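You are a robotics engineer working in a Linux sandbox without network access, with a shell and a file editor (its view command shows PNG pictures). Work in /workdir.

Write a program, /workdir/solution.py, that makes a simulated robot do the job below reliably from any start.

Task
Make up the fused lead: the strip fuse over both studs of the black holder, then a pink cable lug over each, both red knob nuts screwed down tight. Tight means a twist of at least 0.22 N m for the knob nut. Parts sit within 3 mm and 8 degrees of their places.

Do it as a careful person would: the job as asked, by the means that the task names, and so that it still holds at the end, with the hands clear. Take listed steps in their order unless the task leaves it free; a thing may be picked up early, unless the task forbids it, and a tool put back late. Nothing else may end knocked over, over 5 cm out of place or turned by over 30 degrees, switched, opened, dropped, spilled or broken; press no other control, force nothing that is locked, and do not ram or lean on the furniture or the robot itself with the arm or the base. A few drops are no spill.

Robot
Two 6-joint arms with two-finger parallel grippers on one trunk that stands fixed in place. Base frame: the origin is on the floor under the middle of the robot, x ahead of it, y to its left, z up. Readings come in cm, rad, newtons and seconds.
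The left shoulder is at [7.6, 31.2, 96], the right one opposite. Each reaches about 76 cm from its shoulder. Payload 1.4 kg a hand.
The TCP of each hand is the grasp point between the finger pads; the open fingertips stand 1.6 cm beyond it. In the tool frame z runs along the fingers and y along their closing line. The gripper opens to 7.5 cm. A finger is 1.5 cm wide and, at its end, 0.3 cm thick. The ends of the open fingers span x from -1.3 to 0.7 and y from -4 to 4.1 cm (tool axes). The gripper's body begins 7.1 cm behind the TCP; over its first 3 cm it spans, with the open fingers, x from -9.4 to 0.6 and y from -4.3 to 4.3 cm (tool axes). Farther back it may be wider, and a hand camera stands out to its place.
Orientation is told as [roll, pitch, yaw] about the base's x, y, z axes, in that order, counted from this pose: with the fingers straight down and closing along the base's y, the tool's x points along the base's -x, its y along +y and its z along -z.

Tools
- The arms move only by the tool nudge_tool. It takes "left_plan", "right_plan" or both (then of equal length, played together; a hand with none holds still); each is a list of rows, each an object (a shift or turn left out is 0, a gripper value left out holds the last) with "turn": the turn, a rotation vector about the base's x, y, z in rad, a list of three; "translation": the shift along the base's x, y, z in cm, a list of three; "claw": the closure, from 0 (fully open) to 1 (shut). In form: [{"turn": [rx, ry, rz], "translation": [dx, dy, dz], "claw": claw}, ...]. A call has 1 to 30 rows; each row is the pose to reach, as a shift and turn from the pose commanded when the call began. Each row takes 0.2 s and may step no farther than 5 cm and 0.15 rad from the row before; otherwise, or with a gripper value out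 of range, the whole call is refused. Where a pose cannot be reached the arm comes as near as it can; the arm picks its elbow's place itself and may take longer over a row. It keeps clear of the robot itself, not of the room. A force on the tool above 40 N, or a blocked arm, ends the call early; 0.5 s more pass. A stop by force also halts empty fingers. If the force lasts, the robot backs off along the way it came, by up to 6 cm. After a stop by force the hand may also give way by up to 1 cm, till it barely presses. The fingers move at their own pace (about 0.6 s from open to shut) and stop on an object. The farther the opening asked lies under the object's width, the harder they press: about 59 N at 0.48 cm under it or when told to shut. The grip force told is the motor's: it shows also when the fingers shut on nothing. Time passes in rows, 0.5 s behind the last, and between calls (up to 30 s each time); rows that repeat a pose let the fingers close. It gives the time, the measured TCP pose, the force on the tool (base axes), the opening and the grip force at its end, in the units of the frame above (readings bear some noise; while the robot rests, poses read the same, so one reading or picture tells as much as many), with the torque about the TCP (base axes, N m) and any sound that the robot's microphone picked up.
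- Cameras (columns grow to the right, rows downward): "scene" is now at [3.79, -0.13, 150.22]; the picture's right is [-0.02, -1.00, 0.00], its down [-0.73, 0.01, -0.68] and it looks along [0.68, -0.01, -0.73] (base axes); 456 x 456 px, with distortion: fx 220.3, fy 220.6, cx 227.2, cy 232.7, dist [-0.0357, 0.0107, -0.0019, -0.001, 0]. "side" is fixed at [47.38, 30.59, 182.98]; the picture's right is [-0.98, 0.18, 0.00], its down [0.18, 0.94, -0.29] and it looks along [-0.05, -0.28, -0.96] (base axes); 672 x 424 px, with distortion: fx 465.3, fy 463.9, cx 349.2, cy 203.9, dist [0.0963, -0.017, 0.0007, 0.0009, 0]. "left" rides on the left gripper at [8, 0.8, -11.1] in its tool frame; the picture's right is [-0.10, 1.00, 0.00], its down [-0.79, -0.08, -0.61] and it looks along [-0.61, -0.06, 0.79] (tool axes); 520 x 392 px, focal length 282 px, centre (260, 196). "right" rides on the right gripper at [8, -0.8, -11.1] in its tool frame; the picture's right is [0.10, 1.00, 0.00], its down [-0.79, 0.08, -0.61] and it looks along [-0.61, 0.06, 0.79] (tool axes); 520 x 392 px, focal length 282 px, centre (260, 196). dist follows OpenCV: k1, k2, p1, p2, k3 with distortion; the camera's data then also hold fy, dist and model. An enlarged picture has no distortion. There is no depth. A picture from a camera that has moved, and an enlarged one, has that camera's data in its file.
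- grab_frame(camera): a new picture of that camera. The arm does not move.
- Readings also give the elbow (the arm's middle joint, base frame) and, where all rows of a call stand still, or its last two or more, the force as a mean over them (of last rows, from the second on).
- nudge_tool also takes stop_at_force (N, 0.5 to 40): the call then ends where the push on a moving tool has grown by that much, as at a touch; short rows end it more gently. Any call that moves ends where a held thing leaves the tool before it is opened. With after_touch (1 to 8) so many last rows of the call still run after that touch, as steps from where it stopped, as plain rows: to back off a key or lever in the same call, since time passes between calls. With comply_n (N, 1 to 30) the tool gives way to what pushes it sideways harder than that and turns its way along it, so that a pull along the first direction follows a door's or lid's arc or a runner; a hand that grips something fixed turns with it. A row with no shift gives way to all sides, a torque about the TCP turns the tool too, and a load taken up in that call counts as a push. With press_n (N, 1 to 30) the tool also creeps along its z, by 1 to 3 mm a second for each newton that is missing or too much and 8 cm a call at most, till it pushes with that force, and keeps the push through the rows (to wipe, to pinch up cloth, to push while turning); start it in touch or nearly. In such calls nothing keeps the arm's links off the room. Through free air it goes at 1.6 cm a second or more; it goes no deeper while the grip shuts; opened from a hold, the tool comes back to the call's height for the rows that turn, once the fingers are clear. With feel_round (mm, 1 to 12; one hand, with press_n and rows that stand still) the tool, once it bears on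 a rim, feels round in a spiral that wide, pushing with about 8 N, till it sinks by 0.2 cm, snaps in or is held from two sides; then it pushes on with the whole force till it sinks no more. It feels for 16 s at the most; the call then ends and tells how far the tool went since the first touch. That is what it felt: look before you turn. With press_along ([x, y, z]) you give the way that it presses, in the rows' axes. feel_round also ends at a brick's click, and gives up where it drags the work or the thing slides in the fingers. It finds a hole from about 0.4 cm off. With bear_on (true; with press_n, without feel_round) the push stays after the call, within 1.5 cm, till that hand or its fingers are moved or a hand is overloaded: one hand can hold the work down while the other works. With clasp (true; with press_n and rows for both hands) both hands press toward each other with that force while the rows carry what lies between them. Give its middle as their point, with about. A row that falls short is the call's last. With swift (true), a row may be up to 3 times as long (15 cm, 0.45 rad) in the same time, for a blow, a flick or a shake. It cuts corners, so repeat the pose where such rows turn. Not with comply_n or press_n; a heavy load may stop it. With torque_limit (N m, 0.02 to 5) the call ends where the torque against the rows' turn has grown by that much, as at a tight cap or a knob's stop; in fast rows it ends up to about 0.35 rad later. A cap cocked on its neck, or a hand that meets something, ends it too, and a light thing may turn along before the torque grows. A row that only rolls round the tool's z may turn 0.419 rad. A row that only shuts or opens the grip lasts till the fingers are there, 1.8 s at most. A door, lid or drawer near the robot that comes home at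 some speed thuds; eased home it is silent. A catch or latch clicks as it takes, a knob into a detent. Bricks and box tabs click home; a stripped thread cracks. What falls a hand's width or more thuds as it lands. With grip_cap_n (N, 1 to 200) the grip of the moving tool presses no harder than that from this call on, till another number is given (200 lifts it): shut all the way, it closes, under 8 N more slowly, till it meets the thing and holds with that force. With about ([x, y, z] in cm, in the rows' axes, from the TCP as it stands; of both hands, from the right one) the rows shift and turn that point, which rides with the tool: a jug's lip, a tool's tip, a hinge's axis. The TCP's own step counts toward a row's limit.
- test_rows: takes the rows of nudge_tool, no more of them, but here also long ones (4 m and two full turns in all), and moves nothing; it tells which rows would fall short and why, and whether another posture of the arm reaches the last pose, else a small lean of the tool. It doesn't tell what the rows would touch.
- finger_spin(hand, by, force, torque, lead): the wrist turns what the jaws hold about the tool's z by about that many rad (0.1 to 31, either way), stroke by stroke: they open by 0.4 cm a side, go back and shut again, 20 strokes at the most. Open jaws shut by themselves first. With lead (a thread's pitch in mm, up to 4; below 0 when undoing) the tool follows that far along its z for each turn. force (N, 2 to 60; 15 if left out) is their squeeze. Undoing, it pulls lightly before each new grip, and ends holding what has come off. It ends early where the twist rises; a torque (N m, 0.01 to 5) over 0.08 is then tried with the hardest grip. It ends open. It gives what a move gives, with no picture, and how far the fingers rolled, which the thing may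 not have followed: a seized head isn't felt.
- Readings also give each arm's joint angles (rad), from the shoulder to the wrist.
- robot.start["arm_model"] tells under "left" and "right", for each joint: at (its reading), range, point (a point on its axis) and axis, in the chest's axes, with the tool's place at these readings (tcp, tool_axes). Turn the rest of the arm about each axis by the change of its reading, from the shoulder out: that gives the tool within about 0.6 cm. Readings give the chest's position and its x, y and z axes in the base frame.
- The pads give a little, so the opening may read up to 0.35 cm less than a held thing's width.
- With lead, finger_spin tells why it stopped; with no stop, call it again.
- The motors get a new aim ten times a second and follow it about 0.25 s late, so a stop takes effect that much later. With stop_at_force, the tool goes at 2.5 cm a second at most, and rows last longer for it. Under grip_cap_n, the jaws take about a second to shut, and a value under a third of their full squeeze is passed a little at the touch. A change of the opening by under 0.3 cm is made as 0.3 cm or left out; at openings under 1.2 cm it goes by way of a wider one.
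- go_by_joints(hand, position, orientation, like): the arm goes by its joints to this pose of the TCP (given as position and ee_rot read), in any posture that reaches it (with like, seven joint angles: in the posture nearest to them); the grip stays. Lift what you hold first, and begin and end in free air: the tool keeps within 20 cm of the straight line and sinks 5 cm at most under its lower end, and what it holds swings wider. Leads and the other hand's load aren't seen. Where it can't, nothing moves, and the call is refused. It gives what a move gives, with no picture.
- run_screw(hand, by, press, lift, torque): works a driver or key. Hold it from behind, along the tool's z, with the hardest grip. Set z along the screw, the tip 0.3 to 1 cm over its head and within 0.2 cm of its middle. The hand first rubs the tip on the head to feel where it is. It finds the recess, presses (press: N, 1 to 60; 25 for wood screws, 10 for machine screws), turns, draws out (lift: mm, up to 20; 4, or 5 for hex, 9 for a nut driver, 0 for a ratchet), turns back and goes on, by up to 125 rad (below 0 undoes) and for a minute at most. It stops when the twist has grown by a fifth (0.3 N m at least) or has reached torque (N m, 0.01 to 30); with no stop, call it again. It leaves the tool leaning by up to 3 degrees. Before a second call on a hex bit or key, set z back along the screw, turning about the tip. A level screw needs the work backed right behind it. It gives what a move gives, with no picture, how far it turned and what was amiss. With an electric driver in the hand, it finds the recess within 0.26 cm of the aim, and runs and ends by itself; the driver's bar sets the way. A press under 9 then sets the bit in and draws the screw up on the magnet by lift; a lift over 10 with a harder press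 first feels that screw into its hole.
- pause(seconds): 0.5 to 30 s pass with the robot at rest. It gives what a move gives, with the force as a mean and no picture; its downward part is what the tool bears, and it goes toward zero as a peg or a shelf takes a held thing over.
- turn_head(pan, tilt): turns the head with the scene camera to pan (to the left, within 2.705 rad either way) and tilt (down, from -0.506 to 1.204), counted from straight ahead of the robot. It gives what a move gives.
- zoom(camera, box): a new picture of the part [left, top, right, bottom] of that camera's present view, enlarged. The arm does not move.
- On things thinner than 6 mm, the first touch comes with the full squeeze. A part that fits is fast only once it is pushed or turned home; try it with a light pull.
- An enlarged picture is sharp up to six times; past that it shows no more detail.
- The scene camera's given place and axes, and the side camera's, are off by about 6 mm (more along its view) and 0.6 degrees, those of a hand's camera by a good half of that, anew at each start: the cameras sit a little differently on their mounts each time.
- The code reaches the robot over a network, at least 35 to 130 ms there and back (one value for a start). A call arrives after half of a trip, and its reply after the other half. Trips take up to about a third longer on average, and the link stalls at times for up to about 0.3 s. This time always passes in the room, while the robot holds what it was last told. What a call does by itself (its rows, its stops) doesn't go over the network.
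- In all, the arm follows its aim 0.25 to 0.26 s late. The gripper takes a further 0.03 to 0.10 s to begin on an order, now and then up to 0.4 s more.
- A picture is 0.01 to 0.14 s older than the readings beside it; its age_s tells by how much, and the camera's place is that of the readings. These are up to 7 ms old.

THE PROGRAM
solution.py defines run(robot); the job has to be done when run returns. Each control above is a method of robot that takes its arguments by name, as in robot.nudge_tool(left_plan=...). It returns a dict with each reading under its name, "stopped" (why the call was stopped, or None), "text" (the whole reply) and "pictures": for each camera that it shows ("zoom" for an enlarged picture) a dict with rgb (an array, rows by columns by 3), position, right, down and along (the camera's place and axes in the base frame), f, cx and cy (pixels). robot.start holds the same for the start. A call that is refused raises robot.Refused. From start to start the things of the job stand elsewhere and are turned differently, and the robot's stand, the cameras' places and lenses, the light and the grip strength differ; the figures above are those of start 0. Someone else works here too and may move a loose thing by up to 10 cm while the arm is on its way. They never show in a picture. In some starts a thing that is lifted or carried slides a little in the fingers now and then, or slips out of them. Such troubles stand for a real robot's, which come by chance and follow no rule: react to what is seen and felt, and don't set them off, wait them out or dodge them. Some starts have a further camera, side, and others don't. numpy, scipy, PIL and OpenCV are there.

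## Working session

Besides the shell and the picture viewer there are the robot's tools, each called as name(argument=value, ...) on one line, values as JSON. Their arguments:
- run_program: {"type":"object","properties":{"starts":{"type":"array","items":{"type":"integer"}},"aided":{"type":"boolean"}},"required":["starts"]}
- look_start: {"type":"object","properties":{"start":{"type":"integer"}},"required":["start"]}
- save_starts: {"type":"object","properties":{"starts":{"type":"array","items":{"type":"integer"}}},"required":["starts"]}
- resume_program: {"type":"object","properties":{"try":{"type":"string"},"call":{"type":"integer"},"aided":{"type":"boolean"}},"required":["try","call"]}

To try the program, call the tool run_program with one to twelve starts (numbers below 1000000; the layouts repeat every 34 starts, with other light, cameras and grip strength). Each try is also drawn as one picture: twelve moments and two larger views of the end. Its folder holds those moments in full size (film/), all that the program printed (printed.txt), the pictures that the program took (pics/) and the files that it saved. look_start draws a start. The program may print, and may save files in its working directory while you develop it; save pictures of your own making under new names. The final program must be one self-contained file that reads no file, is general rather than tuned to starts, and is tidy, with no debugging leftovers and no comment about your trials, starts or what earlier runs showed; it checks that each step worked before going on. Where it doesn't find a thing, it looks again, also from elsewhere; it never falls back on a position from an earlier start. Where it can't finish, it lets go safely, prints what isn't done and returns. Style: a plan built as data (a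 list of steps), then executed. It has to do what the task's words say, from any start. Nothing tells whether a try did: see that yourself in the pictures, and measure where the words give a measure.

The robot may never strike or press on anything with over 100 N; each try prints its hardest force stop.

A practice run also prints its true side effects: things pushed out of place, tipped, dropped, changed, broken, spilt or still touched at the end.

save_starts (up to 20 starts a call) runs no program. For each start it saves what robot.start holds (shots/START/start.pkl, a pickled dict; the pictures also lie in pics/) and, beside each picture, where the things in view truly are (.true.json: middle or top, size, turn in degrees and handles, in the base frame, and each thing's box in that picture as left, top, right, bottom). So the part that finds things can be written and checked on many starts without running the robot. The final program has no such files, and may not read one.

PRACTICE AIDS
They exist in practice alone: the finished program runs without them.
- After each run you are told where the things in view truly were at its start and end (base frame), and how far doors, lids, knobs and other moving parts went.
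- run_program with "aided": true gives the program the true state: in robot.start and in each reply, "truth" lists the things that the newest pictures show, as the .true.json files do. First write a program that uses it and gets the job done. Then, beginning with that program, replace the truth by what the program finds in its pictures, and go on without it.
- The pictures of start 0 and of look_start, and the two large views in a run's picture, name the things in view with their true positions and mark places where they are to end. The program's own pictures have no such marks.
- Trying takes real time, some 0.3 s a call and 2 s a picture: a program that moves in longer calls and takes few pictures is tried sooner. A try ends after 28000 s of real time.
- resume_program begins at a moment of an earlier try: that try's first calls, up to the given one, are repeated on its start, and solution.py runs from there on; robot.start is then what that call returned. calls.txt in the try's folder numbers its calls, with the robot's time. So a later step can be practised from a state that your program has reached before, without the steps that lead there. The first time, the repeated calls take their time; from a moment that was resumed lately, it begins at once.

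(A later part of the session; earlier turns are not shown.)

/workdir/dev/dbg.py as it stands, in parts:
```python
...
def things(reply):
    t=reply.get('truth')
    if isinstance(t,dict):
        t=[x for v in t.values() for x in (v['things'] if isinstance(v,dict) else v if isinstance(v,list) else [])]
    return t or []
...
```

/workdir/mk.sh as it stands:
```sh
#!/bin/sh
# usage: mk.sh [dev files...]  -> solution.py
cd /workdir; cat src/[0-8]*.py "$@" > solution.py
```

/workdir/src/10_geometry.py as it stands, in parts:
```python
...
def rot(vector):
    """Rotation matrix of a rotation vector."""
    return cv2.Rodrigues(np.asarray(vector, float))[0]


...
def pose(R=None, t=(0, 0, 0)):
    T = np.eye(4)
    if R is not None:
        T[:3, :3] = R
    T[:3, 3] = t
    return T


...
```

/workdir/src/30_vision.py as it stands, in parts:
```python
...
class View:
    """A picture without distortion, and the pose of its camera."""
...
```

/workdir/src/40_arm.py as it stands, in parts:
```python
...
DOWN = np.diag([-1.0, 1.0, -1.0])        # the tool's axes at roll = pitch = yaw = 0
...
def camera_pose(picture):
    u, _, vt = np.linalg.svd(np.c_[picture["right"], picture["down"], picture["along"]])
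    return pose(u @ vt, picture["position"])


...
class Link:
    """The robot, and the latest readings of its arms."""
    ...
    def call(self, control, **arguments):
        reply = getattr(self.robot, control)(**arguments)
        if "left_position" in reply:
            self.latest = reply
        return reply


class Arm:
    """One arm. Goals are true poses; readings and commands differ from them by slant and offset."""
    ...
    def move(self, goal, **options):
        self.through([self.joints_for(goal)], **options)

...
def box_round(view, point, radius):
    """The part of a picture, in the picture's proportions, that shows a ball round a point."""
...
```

```bash
cd /workdir && cat dev/dbg.py dev/x1.py dev/x6.py dev/x7.py dev/vlib.py dev/mont.py dev/lay2.py
```

```text
# ---- DEV ONLY
import pickle
np.set_printoptions(precision=2,suppress=True,linewidth=200)
DBG={'n':0,'truth':{}}
def draw(view,items,k=1):
    im=cv2.resize(view.rgb[...,::-1].copy(),None,fx=k,fy=k,interpolation=cv2.INTER_CUBIC)
    for sh,T,*c in items:
        _,_,px,n,l,cues=contour(sh,T,view)
        for p in px: cv2.circle(im,tuple(int(round(v*16)) for v in (p+0.5)*k-0.5),10,c[0] if c else (0,255,0),-1,cv2.LINE_AA,4)
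    return im
def snap(name,view,items=()):
    DBG['n']+=1
    cv2.imwrite(f"d{DBG['n']:03d}_{name}.jpg",draw(view,items))
    pickle.dump(dict(rgb=view.rgb,f=view.f,cx=view.middle[0]+.5,cy=view.middle[1]+.5,camera=view.camera,poses=[i[1] for i in items],cover=[c[1] for c in view.cover]),open(f"d{DBG['n']:03d}_{name}.pkl",'wb'))
def things(reply):
    t=reply.get('truth')
    if isinstance(t,dict):
        t=[x for v in t.values() for x in (v['things'] if isinstance(v,dict) else v if isinstance(v,list) else [])]
    return t or []
def tru(link,names=('strip fuse','crimped ring lug','knob nut'),cam='side'):
    o=link.call('grab_frame',camera=cam)
    print('   truth',[(t['name'][:7],t['centre'],t['yaw'],t['tilt']) for t in things(o) if t['name'] in names])
    return o
def p6(T): return f"{T[:3,3]} {np.degrees(rotvec(T))}"
_call=Link.call
def _counted(self,control,**k):
    DBG['calls']=DBG.get('calls',0)+1; return _call(self,control,**k)
Link.call=_counted
def _register():
    import sys,types
    m=sys.modules['devmod']=types.ModuleType('devmod')
    for k,v in list(globals().items()):
        if isinstance(v,type) and 'run_path' in v.__module__ or getattr(v,'__module__','')=='devmod':
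            v.__module__='devmod'; setattr(m,k,v)
def ckpt(name,link,*state):
    _register(); r=link.robot; link.robot=None
    pickle.dump((link,state),open(f'ckpt_{name}.pkl','wb')); link.robot=r
    print('CKPT',name,'call',DBG['calls'])
def unckpt(path,robot):
    _register(); link,state=pickle.load(open(path,'rb')); link.robot=robot; return link,state
def yawed(yaw,pitch=0): return rot(yaw*Z)@rot(pitch*Y)@DOWN
def best_fit(shape,T0,view,play,n=2,d=0.6,reach=0.35):
    c=[]
    for i in range(-n,n+1):
        for j in range(-n,n+1):
            S=shift(view.camera[:3,0]*i*d+view.camera[:3,1]*j*d)@T0
            _,_,px,nn,l,cu=contour(shape,S,view)
            if len(px)<10: continue
            c.append((find_edges(view,px,nn,cu,reach*view.scale(S[:3,3])*.6)[1]@l/l.sum(),S))
    c.sort(key=lambda a:-a[0])
    return max((fit_shape(shape,S,[view],reach,play,T0) for _,S in c[:5]),key=lambda f:f.match)
def calibrate(arm,H):
    a=heading(H[:3,3]-BASES[arm.hand])
    arm.move(pose(yawed(a,-0.1),H[:3,3]+(-9,12*np.sign(-a),9)),gap=5,rest=4)
    v=arm.look(arm.tool[:3,3]+arm.tool[:3,2],3.5); v.cover=[]
    F=fingers_shape(arm.gap)
    f=fit_shape(F,arm.tool,[v],.6,(.3,.3,.3,.005,.005,.005)); snap('fingers',v,[(F,f.pose)])
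    arm.mount=inv(f.pose)@v.camera; print('mount',p6(inv(arm.tool)@f.pose),f.match)
    arm.move(pose(yawed(a,-0.3),H[:3,3]+rot(a*Z)@(-1,0,10)),gap=7.5,rest=4)
    v=arm.look(); f=best_fit(HOLDER,H,v,(1,1,1,.07,.07,.07),3,.7,.6); snap('holder',v,[(HOLDER,f.pose)])
    arm.correct(H@inv(f.pose)@arm.tool); print('calib',np.degrees(arm.slant),arm.offset,f.match)
def see(arm,shape,T,mid,r,name,play=(.5,.5,.5,.05,.05,.1),n=1,cover=()):
    v=arm.look(apply(T,mid),r); v.cover+=list(cover); f=best_fit(shape,T,v,play,n,.4); snap(name,v,[(shape,f.pose)])
    print(name,'moved',p6(inv(T)@f.pose),round(f.match,2)); return f.pose
def pick(arm,shape,T,g,gap,mid,r,name):
    way=(T@g)[:3,2]
    arm.move(shift(7*Z)@T@g,gap=gap,rest=3)
    arm.settle(shift(-3*way)@T@g,way,tries=1); T=see(arm,shape,T,mid,r,name,n=2)
    arm.settle(shift(-1.5*way)@T@g,way); T=see(arm,shape,T,mid,r,name)
    arm.settle(T@g,way)
    print('grasp err',p6(inv(T@g)@arm.tool),arm.lag*1000)
    arm.set_gap(0,7); print('gap',arm.gap,arm.sensor('gripper_force'))
    held=inv(arm.tool)@T
    arm.slide(shift(8*Z),1.0,rest=3)
    held=inv(arm.tool)@see(arm,shape,arm.tool@held,mid,r,name+'_held',(.3,.3,.3,.05,.05,.05))
    return held
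def place(arm,shape,held,H,seat,mid,r,name,cover=(),push=1.0):
    top=H[2,3]+STUD_TOP-(H@seat)[2,3]
    arm.move(shift((top+4)*Z)@H@seat@inv(held),rest=2)
    for k,up in enumerate((1.5,0.6,0.6,0.6)):
        arm.settle(shift((top+up)*Z)@H@seat@inv(held))
        v=arm.look(apply(H,(0,0,2)),7); base=list(v.cover)
        v.cover=base+[(shape,arm.tool@held)]+[(s,H@t) for s,t in cover]
        f=fit_shape(HOLDER,H,[v],.5 if k==0 else .2,(.5,.5,.5,.03,.03,.03)); snap('holder',v,[(HOLDER,f.pose)])
        arm.correct(H@inv(f.pose)@arm.tool)
        v=arm.look(apply(arm.tool@held,mid),r)
        f2=fit_shape(shape,arm.tool@held,[v],.15,(.1,.1,.1,.03,.03,.03)); held=inv(arm.tool)@f2.pose; snap(name,v,[(shape,f2.pose)])
        e=inv(H@seat)@f2.pose
        print(name,'over seat',p6(e),'top',round(top,2),'m',round(f.match,2),round(f2.match,2),'cal',np.degrees(arm.slant),arm.offset)
        if k and norm(e[:2,3])<.06: break
    for i in range(4):
        arm.slide(shift(-(top+up+push)/4*Z),.3,rest=2)
        print('  down',p6(inv(H@seat)@arm.tool@held),arm.sensor('force'),arm.sensor('wrist_torque'))
    see(arm,shape,arm.tool@held,mid,r,name+'_down',(.3,.3,.3,.05,.05,.05),0)
    return held
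def truth_pose(link,name,i=0):
    t=sorted({tuple(t['centre']):t for t in things(link.robot.start) if t['name']==name}.items())[i][1]
    R=rot(math.radians(t['yaw'])*Z); c=np.array(t['centre'],float)
    if name=='strip fuse holder': return shift((c[0],c[1],79.4))
    if name=='strip fuse': return shift((c[0],c[1],80.35))
    if name=='knob nut': return pose(R,(c[0],c[1],79.4))
    return pose(R,(c[0],c[1],79.4))@shift((-1.75,0,0))
def first(robot):
    link=Link(robot); L,R=Arm(link,'left'),Arm(link,'right')
    H=truth_pose(link,'strip fuse holder')
    L.move(pose(yawed(.8),(22,50,98)))
    calibrate(R,H)
    F=truth_pose(link,'strip fuse')
    g=pose(yawed(0,-.3),(0,0,0.45))@shift(-FINGER_TIP*Z)
    held=pick(R,FUSE,F,g,4.4,(0,0,.5),4.5,'fuse')
    place(R,FUSE,held,H,shift(PAD_TOP*Z),(0,0,.5),4.5,'fuse')
    R.slide(shift(.7*Z)); R.set_gap(4); R.slide(shift(6*Z),1); tru(link)
    T=truth_pose(link,'crimped ring lug',1)
    g=pose(yawed(0,-.4),(3.1,0,0.35))@shift(-FINGER_TIP*Z)
    held=pick(R,LUG,T,g,3,(2,0,.5),3.2,'lug'); tru(link)
    place(R,LUG,held,H,pose(rot(math.pi/2*Z),(0,STUD_Y,PAD_TOP+FUSE_TAB)),(2,0,.5),3.2,'lug',[(FUSE,shift(PAD_TOP*Z))])
    R.slide(shift(.7*Z)); tru(link); R.set_gap(3); R.slide(shift(6*Z),1); tru(link)
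    snap('after',R.look(apply(H,(0,5,2)),6))
    calibrate(R,H)
    T=truth_pose(link,'knob nut',0)
    T=pose(rot((wrap(heading(T[:3,0])-.9,math.pi/3)+.9)*Z),T[:3,3])
    g=pose(yawed(0,-.35),(0,0,1.55))@shift(-FINGER_TIP*Z)
    held=pick(R,NUT,T,g,4.2,(0,0,1.2),2.2,'nut')
    R.move(pose(yawed(0.3),(30,-25,92)))
    calibrate(L,H)
    ckpt('nut',link,L,R,H,held)
    return link,(L,R,H,held)
def arc(arm,T0,stud,a0,a1,dz=0,step=.12,rest=2,**o):
    n=int(abs(a1-a0)/step)+1
    qs=np.array([arm.joints_for(shift(dz*Z)@turn(a*Z,stud)@T0) for a in np.linspace(a0,a1,n+1)])
    d=np.gradient(qs,axis=0); ff=FRICTION*np.clip(d/.004,-1,1)
    arm.through(list(qs+ff),angle=.145,rest=rest,**o)
def trs(link,y=6):
    o=link.call('grab_frame',camera='side')
    print('   ',[(t['name'][:4],t['centre'],t['yaw'],t['tilt']) for t in things(o) if t['name'] in('knob nut','crimped ring lug') and abs(t['centre'][1]-y)<4 and t['centre'][2]>81.5])
def run(robot):
    import io,contextlib
    with contextlib.redirect_stdout(io.StringIO()): link,(L,R,H,held)=first(robot)
    print('calls',DBG['calls'])
    stud=apply(H,(0,STUD_Y,0))
    G=pose(yawed(math.pi/2,.5),stud+(0,13,0.9))@shift(-FINGER_TIP*Z)
    print('room',room(L.joints_for(G)))
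    L.move(shift(5*Z)@G,gap=3.5); L.settle(G); snap('cable',L.look())
    L.set_gap(0,7,grip_cap_n=15); print('cable gap',L.gap); L.settle(shift(2*Z)@G,Z,tries=1); trs(link); snap('cable',L.look())
    seat=pose(rot(70*DEG*Z),(0,STUD_Y,STUD_TOP-.3))
    with contextlib.redirect_stdout(io.StringIO()): held=place(R,NUT,held,H,seat,(0,0,1.2),2.2,'nut',[(FUSE,shift(PAD_TOP*Z))],push=0.5)
    trs(link); print(p6(inv(H@seat)@R.tool@held))
    T0=H@seat@inv(held); A=-60*DEG
    arc(R,T0,stud,0,A,-.2); trs(link)
    T0=H@seat@pose(yawed(0,-.35),(0,0,1.5))@shift(-FINGER_TIP*Z); fix=np.zeros(3)
    for i in range(45):
        T0=shift(-.0208*Z)@T0
        R.set_gap(4.2,3)
        arc(R,shift(fix)@T0,stud+fix,A,0,0); e=R.tool[:3,3]-T0[:3,3]; fix-=.6*e
        R.set_gap(0,5,grip_cap_n=25)
        try: arc(R,T0,stud,0,A,0,torque_limit=.3); stop=None
        except Trouble as t: stop=t
        if i%3==0 or stop: print(i,e,R.sensor('wrist_torque')[2],R.gap,R.sensor('gripper_force'),stop,end=''); trs(link)
        if stop and i>20: break
    print(link.latest['text'])
    for i in range(6):
        R.slide(turn(-1.5*DEG*Z,stud),rest=3); print(R.sensor('wrist_torque'),R.gap,end=''); trs(link)
    R.set_gap(4.2,3); R.slide(shift(6*Z),1); L.set_gap(3.5); L.slide(shift(6*Z),1); trs(link)
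import glob,pickle,json,sys,time,os
for f in sorted(glob.glob('/workdir/src/[0-8]*.py')): exec(compile(open(f).read(),f,'exec'))
from mont import mont
np.set_printoptions(precision=3,suppress=True,linewidth=200)
def cam_of(p):
    R=np.c_[p['right'],p['down'],p['along']]; u,_,vt=np.linalg.svd(R); return pose(u@vt,p['position'])
def mkview(p): return View(p,cam_of(p))
def draw(view,items,k=1):
    im=cv2.resize(view.rgb[...,::-1].copy(),None,fx=k,fy=k,interpolation=cv2.INTER_CUBIC)
    for sh,T,*c in items:
        _,_,px,n,l,cues=contour(sh,T,view)
        for p in px: cv2.circle(im,tuple(int(round(v*16)) for v in (p+0.5)*k-0.5),10,c[0] if c else (0,255,0),-1,cv2.LINE_AA,4)
    return im
import sys,cv2,numpy as np
def mont(files,out,cols,scale=1.0,labels=None):
    ims=[cv2.imread(f) if isinstance(f,str) else f for f in files]
    ims=[cv2.resize(i,None,fx=scale,fy=scale,interpolation=cv2.INTER_AREA if scale<1 else cv2.INTER_CUBIC) for i in ims]
    h=max(i.shape[0] for i in ims); w=max(i.shape[1] for i in ims)
    rows=(len(ims)+cols-1)//cols
    M=np.zeros((rows*h,cols*w,3),np.uint8)
    for k,i in enumerate(ims):
        r,c=divmod(k,cols); M[r*h:r*h+i.shape[0],c*w:c*w+i.shape[1]]=i
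        l=labels[k] if labels else (files[k].split('/')[-1] if isinstance(files[k],str) else str(k))
        cv2.putText(M,str(l),(c*w+3,r*h+14),0,0.5,(0,255,255),1)
    cv2.imwrite(out,M)
if __name__=='__main__':
    mont(sys.argv[4:],sys.argv[1],int(sys.argv[2]),float(sys.argv[3]))
import json,glob,pickle,numpy as np
for s in range(34):
    d=pickle.load(open(f'shots/{s}/start.pkl','rb'))
    things={}
    for f in glob.glob(f'shots/{s}/pics/*.true.json'):
        for t in json.load(open(f))['things']:
            things[(t['name'],tuple(t['centre']))]=t
    o=f"{s:2d} {'S' if 'side' in d['pictures'] else '-'} "
    for k in sorted(things):
        t=things[k]
        if k[0]=='strip fuse holder': o+=f" H{t['centre'][:2]}"
    for k in sorted(things):
        t=things[k]
        if k[0] in('knob nut','crimped ring lug'): o+=f" {k[0][0]}({t['centre'][0]:.0f},{t['centre'][1]:.0f},{t['centre'][2]:.1f} y{t['yaw']:.0f} t{t['tilt']})"
    print(o)
```

```bash
cd /workdir && python3 dev/lay2.py; ls shots/0 shots/0/pics; cat shots/0/pics/*scene.true.json | head -c 5000
```

```text
 0 S  H[52.5, -3.0] c(38,-8,80.0 y-91 t0) c(49,18,80.0 y128 t0) k(39,10,80.6 y112 t0) k(60,32,79.2 y141 t180)
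 1 S  H[42.5, -8.0] c(39,13,80.0 y71 t0) c(47,6,80.0 y-128 t0) k(23,-8,79.3 y94 t90) k(52,19,79.3 y-93 t90)
 2 S  H[52.5, -3.0] c(39,-12,80.2 y144 t3) c(39,15,80.0 y35 t0) k(50,11,80.6 y149 t0) k(62,-12,79.3 y-91 t90)
 3 S  H[52.5, -3.0] c(44,-21,80.0 y104 t0) c(46,15,80.0 y-17 t0) k(32,4,79.3 y88 t90) k(55,-14,80.6 y-170 t0)
 4 S  H[47.5, 2.0] c(31,-11,80.0 y-96 t0) c(40,3,80.1 y-122 t0) k(33,11,80.6 y81 t0) k(54,-11,80.6 y121 t0)
 5 S  H[42.5, -8.0] c(23,-14,79.6 y-65 t35) c(35,-7,80.0 y89 t0) k(31,-0,80.6 y-122 t0) k(38,11,80.6 y46 t0)
 6 S  H[37.5, -8.0] c(20,-13,80.0 y4 t0) c(44,2,80.0 y112 t0) k(34,5,80.6 y-132 t0) k(41,19,80.6 y150 t0)
 7 S  H[52.5, -13.0] c(37,-2,80.0 y10 t0) c(42,-26,80.0 y-40 t0) k(40,4,80.6 y-8 t0) k(42,-10,80.6 y-130 t0)
 8 S  H[42.5, 2.0] c(25,3,80.1 y29 t0) c(50,24,80.0 y150 t0) k(31,19,80.6 y52 t0) k(37,27,80.6 y136 t0)
 9 S  H[42.5, -8.0] c(37,-33,80.0 y113 t0) c(40,14,80.0 y54 t0) k(34,15,80.6 y146 t0) k(48,-9,80.6 y-14 t0)
10 S  H[37.5, -3.0] c(28,-4,80.1 y-2 t1) c(43,10,80.0 y113 t0) k(18,-11,79.3 y95 t90) k(30,12,80.6 y153 t0)
11 S  H[47.5, -8.0] c(30,-3,80.0 y79 t0) c(41,-18,80.0 y-103 t0) k(35,-8,80.6 y-9 t0) k(36,-21,80.6 y-156 t0)
12 S  H[37.5, -8.0] c(26,0,80.7 y-11 t69) c(33,-30,80.0 y-39 t0) k(30,-8,80.6 y-71 t0) k(41,14,80.6 y93 t0)
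13 S  H[47.5, -3.0] c(49,24,80.2 y48 t4) c(56,2,79.6 y-109 t3) k(33,6,80.6 y62 t0) k(41,13,80.6 y-179 t0)
14 S  H[37.5, -3.0] c(20,-6,80.0 y92 t0) c(48,23,78.7 y-90 t116) k(30,16,80.6 y-106 t0) k(31,-17,80.6 y-20 t0)
15 S  H[47.5, 2.0] c(35,12,80.0 y22 t0) c(56,13,80.0 y-166 t0) k(40,25,80.6 y-18 t0) k(52,-10,80.6 y75 t0)
16 S  H[52.5, 2.0] c(35,3,80.0 y-22 t0) c(49,26,80.0 y-124 t0) k(33,10,79.2 y30 t63) k(41,6,80.6 y23 t0)
17 S  c(32,-9,80.5 y137 t11) c(40,-15,80.0 y-148 t0) k(42,21,80.6 y58 t0) k(52,16,80.6 y139 t0)
18 S  H[37.5, 2.0] c(30,2,80.1 y55 t0) c(33,28,80.2 y126 t3) k(26,15,80.6 y-16 t0) k(32,-6,80.6 y-85 t0)
19 S  H[37.5, -3.0] c(32,8,80.2 y-14 t12) c(35,16,80.0 y80 t0) k(20,2,80.6 y-117 t0) k(32,-20,80.6 y-168 t0)
20 S  H[37.5, 7.0] c(20,-4,80.0 y-79 t0) c(43,14,80.0 y104 t0) k(30,28,80.6 y92 t0) k(44,-1,80.6 y-58 t0)
21 S  H[52.5, -13.0] c(44,10,80.0 y-175 t0) c(45,-5,80.0 y-141 t0) k(52,12,80.6 y171 t0) k(57,10,80.6 y142 t0)
22 S  H[47.5, 2.0] c(34,13,80.0 y84 t0) c(54,21,80.1 y-77 t23) k(37,24,80.6 y123 t0) k(53,31,80.6 y-122 t0)
23 S  H[37.5, 7.0] c(30,-14,80.0 y-81 t0) c(33,22,80.0 y-116 t0) k(28,5,80.6 y53 t0) k(44,28,80.6 y-34 t0)
24 S  H[42.5, 2.0] c(33,-16,80.0 y30 t0) c(37,3,80.0 y90 t0) k(27,5,80.6 y32 t0) k(39,20,80.6 y-43 t0)
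25 S  H[42.5, -8.0] c(29,6,80.0 y-91 t0) c(38,12,80.0 y83 t0) k(32,-15,80.6 y-176 t0) k(52,-9,79.2 y82 t63)
26 S  c(46,8,80.0 y114 t0) c(47,-10,80.0 y-152 t0) k(33,17,79.2 y-85 t63) k(50,14,80.6 y66 t0)
27 S  c(46,7,80.1 y-60 t1) c(47,-14,80.0 y-64 t0) k(37,-1,80.6 y173 t0) k(40,10,80.6 y-85 t0)
28 S  H[37.5, -8.0] c(29,-15,80.0 y-56 t0) c(42,-36,80.3 y-131 t7) k(21,-6,80.6 y19 t0) k(36,16,80.6 y-152 t0)
29 S  H[37.5, -13.0] c(26,-19,80.0 y47 t0) c(34,-38,80.1 y-63 t2) k(33,12,80.6 y-88 t0) k(44,-5,80.6 y-112 t0)
30 S  H[42.5, 2.0] c(29,-6,80.0 y-77 t0) c(43,-10,80.0 y161 t0) k(25,6,80.6 y-10 t0) k(49,-2,80.6 y-125 t0)
31 S  H[42.5, -3.0] c(50,1,80.1 y-62 t8) c(50,24,80.0 y-149 t0) k(25,4,80.6 y89 t0) k(33,-5,80.6 y146 t0)
32 S  H[42.5, -3.0] c(31,-8,80.0 y78 t0) c(41,12,80.0 y37 t0) k(40,32,79.2 y-111 t180) k(50,28,79.2 y8 t66)
33 S  H[37.5, -3.0] c(30,24,80.0 y-68 t0) c(48,-8,78.6 y-108 t135) k(29,-16,80.6 y100 t0) k(36,8,80.6 y46 t0)
shots/0:
pics
start.pkl

shots/0/pics:
000_left.json
000_left.png
000_left.true.json
000_right.json
000_right.png
000_right.true.json
000_scene.json
000_scene.png
000_scene.true.json
000_side.json
000_side.png
000_side.true.json
{"time_s": 0.0, "things": [{"name": "strip fuse", "centre": [54.5, -22.0, 80.9], "size": [8.4, 2.3, 1.4], "yaw": -90.0, "tilt": 0, "foot_top_z": [80.2, 81.6]}, {"name": "crimped ring lug", "centre": [38.1, -7.9, 80.0], "size": [5.5, 2.0, 1.3], "yaw": -91.0, "tilt": 0, "foot_top_z": [79.4, 80.7], "box": [250, 298, 257, 303]}, {"name": "crimped ring lug", "centre": [49.1, 17.7, 80.0], "size": [5.5, 2.0, 1.3], "yaw": 128.0, "tilt": 0, "foot_top_z": [79.4, 80.7], "box": [169, 269, 183, 278]}, {"name": "knob nut", "centre": [59.8, 31.5, 79.2], "size": [2.9, 2.9, 2.4], "yaw": 141.0, "tilt": 180, "foot_top_z": [78.0, 80.4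], "box": [143, 249, 151, 256]}, {"name": "knob nut", "centre": [39.0, 9.7, 80.6], "size": [2.9, 2.9, 2.4], "yaw": 112.0, "tilt": 0, "foot_top_z": [79.4, 81.8], "box": [191, 292, 199, 302]}, {"name": "short power cable", "centre": [38.0, -18.9, 79.9], "corners": [[37.8, -27.2, 79.8], [38.1, -10.7, 80.0], [38.1, -10.7, 80.0], [37.8, -27.2, 79.8]], "top_z": 80.0, "box": [257, 299, 305, 302]}, {"name": "fused lead pallet", "centre": [47.0, -3.0, 79.1], "size": [60.0, 25.0, 2.3], "yaw": -90.0, "tilt": 0, "foot_top_z": [78.0, 80.3], "box": [142, 251, 324, 314]}, {"name": "short power cable", "centre": [42.3, 26.4, 79.9], "corners": [[47.4, 19.9, 80.0], [37.2, 32.9, 79.7], [37.2, 32.9, 79.7], [47.4, 19.9, 80.0]], "top_z": 80.0, "box": [125, 276, 170, 306]}, {"name": "strip fuse holder", "centre": [52.5, -3.0, 81.3], "size": [14.6, 4.4, 3.9], "yaw": -90.0, "tilt": 0, "foot_top_z": [79.4, 83.3], "box": [212, 258, 251, 270]}]}
```

View /workdir/start0/pics/000_scene.png

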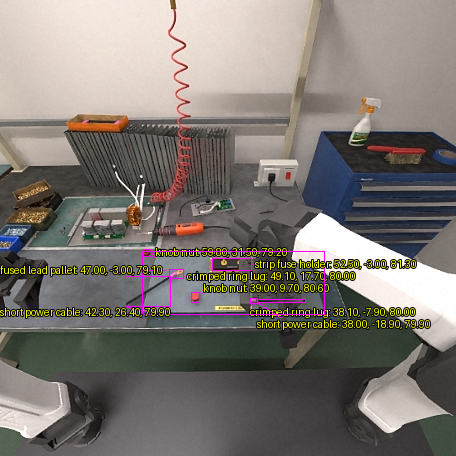

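```bash
cd /workdir && ls runs/ && cat dev/e2.py && ls runs/003* runs/003*/pics | head -60; du -sh runs; df -h /workdir | tail -1
```

```text
003_start0
004_start0
005_start0
006_start0
007_start0
008_start24
008_start7
009_start24
010_start24
011_start18
011_start19
011_start20
011_start23
011_start30
011_start31
012_start24
013_start58
014_start58
015_start58
016_start58
017_start58
018_start58
019_start58
def run(robot):
    b=Bot(robot); np.set_printoptions(precision=2,suppress=True,linewidth=200)
    h='right'
    def rep(tag):
        p,R=b.pose(h); pc,Rc=b.cmd[h]
        print(tag,f"t{b.last['time']:.1f}",'dp',(p-pc)*10,'dq',(ik(h,p,R)-ik(h,pc,Rc))*1000,'F',b.last[h+'_force'],b.last[h+'_wrist_torque'],b.last['stopped'])
    def go(p,R):
        o=b.call('go_by_joints',hand=h,position=list(map(float,p)),orientation=R2rpy(R).tolist()); b.cmd[h]=(np.array(p,float),R); rep('go'); return o
    def qrows(qs):
        p0,Ra=b.cmd[h]; rows=[]
        for q in qs:
            p,R=fk(h,q); rows.append({'translation':(p-p0).tolist(),'turn':vr(R@Ra.T).tolist()})
        b.call('nudge_tool',right_plan=rows); b.cmd[h]=(p,R)
    P=[44,-10,88]; R=Ry(-0.15)@down(0.3)
    print(go(P,R)['text'])
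    b.call('pause',seconds=2); rep('pause')
    go(P,R)
    go(np.array(P)+[0,0,0.3],R)
    go(P,R)
    q0=ik(h,P,R); print(q0)
    for j,st in enumerate([4,5,5,8,8,8]):
        for k in [1,2,3,4,5,6,7,8,6,4,2,0,-2,-4,-6,-8,-4,0]:
            q=q0.copy(); q[j]+=k*st/1000
            qrows([q]); p,Rm=b.pose(h)
            print(j,k*st,'q-q0',(ik(h,p,Rm)-q0)*1000,'F',b.last[h+'_force'],b.last[h+'_wrist_torque'])
    b.save()
runs/003_start0:
calls.txt
film
film.png
log.pkl
pics
printed.txt
solution.py

runs/003_start0/pics:
000_left.json
000_left.png
000_right.json
000_right.png
000_scene.json
000_scene.png
000_side.json
000_side.png
002_scene.json
002_scene.png
003_zoom.json
003_zoom.png
004_zoom.json
004_zoom.png
007_right.json
007_right.png
008_zoom.json
008_zoom.png
013_right.json
013_right.png
014_zoom.json
014_zoom.png
019_right.json
019_right.png
020_zoom.json
020_zoom.png
025_right.json
025_right.png
026_zoom.json
026_zoom.png
032_left.json
032_left.png
033_zoom.json
033_zoom.png
035_left.json
035_left.png
403M	runs
/dev/vda        252G  2.0G   80G   3% /
```

```bash
cd /workdir && cat runs/003_start0/calls.txt | head -8; cat runs/003_start0/pics/002_scene.json; cat runs/003_start0/pics/003_zoom.json; python3 dev/mont.py /tmp/m.png 3 1.2 runs/003_start0/pics/002_scene.png runs/003_start0/pics/003_zoom.png runs/003_start0/pics/004_zoom.png; cat runs/011_start18/calls.txt | head
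```

```text
1 2.0 s nudge_tool
2 2.1 s grab_frame
3 2.3 s zoom
4 2.4 s zoom
5 5.4 s nudge_tool
6 6.8 s nudge_tool
7 7.0 s grab_frame
8 7.1 s zoom
{"position": [3.79, -0.13, 150.22], "right": [-0.0156, -0.9999, 0.0], "down": [-0.7289, 0.0114, -0.6846], "along": [0.6845, -0.0107, -0.7289], "f": 220.3, "cx": 227.2, "cy": 232.7, "fy": 220.6, "dist": [-0.0357, 0.0107, -0.0019, -0.001, 0], "model": "radial", "age_s": 0.025}{"position": [3.79, -0.13, 150.22], "right": [-0.0156, -0.9999, 0.0], "down": [-0.7289, 0.0114, -0.6846], "along": [0.6845, -0.0107, -0.7289], "f": 445.8, "cx": 231.9, "cy": 134.6, "age_s": 0.032}1 2.2 s nudge_tool
2 4.8 s nudge_tool
3 6.6 s nudge_tool
4 6.8 s zoom
5 8.9 s nudge_tool
6 9.0 s zoom
7 11.0 s nudge_tool
8 11.1 s zoom
9 12.9 s nudge_tool
10 13.0 s zoom
```

View /tmp/m.png

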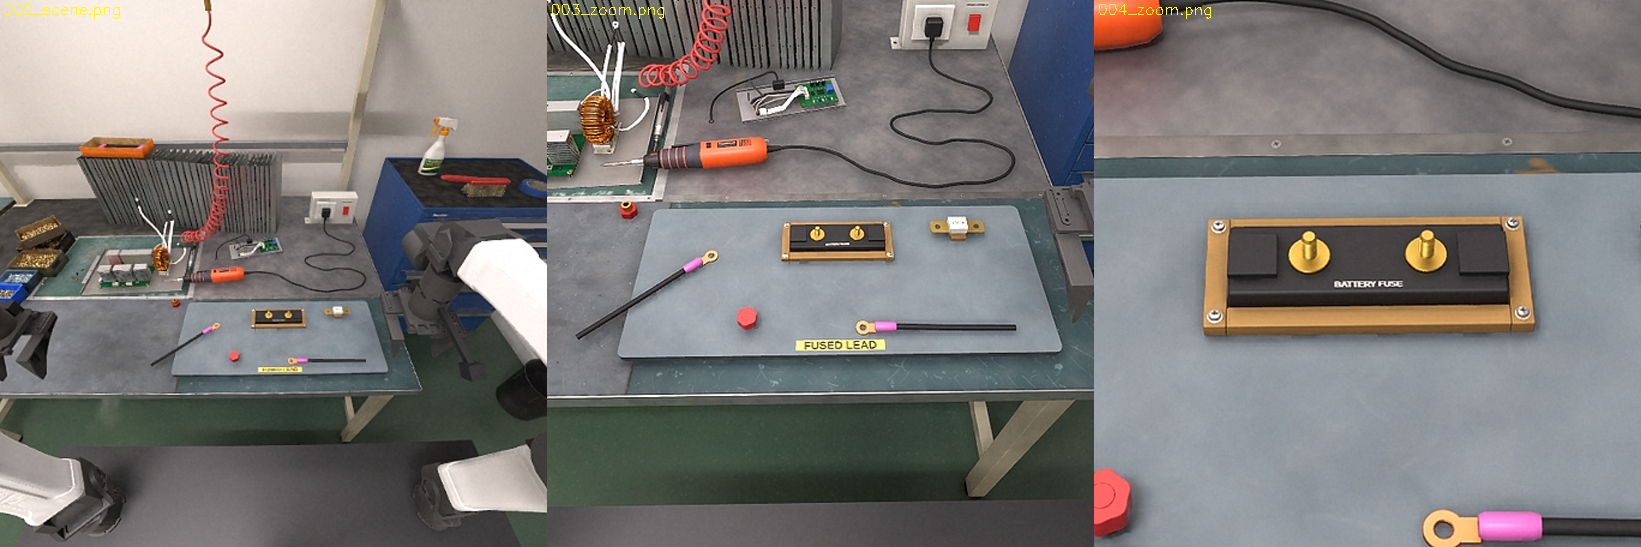

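```bash
cd /workdir && cat > dev/s1.py <<'EOF'
def yawed(yaw,pitch=0): return rot(yaw*Z)@rot(pitch*Y)@DOWN
def run(robot):
    link=Link(robot); L,R=Arm(link,'left'),Arm(link,'right')
    for a,s in ((L,1),(R,-1)): a.move(pose(yawed(s*1.25),(15,s*57,102)))
    link.call('turn_head',pan=0,tilt=1.1)
    o=link.call('grab_frame',camera='scene'); p=o['pictures']['scene']; full=View(p,camera_pose(p))
    data=dict(full=p,halves=[],zooms=[],truth=things(o))
    for y in (25,-27):
        data['halves'].append(link.call('zoom',camera='scene',box=box_round(full,np.array([38,y,80.]),29))['pictures']['zoom'])
    seen={(t['name'],tuple(t['centre'])):t for t in things(o)+things(robot.start)}
    for t in seen.values():
        if t['name'] in('strip fuse','crimped ring lug','knob nut','strip fuse holder'):
            data['zooms'].append((t,link.call('zoom',camera='scene',box=box_round(full,np.array(t['centre']),5))['pictures']['zoom']))
    data['truth']=list(seen.values())
    pickle.dump(data,open('survey.pkl','wb'))
EOF
./mk.sh dev/dbg.py dev/s1.py
```

```text
(no output)
```

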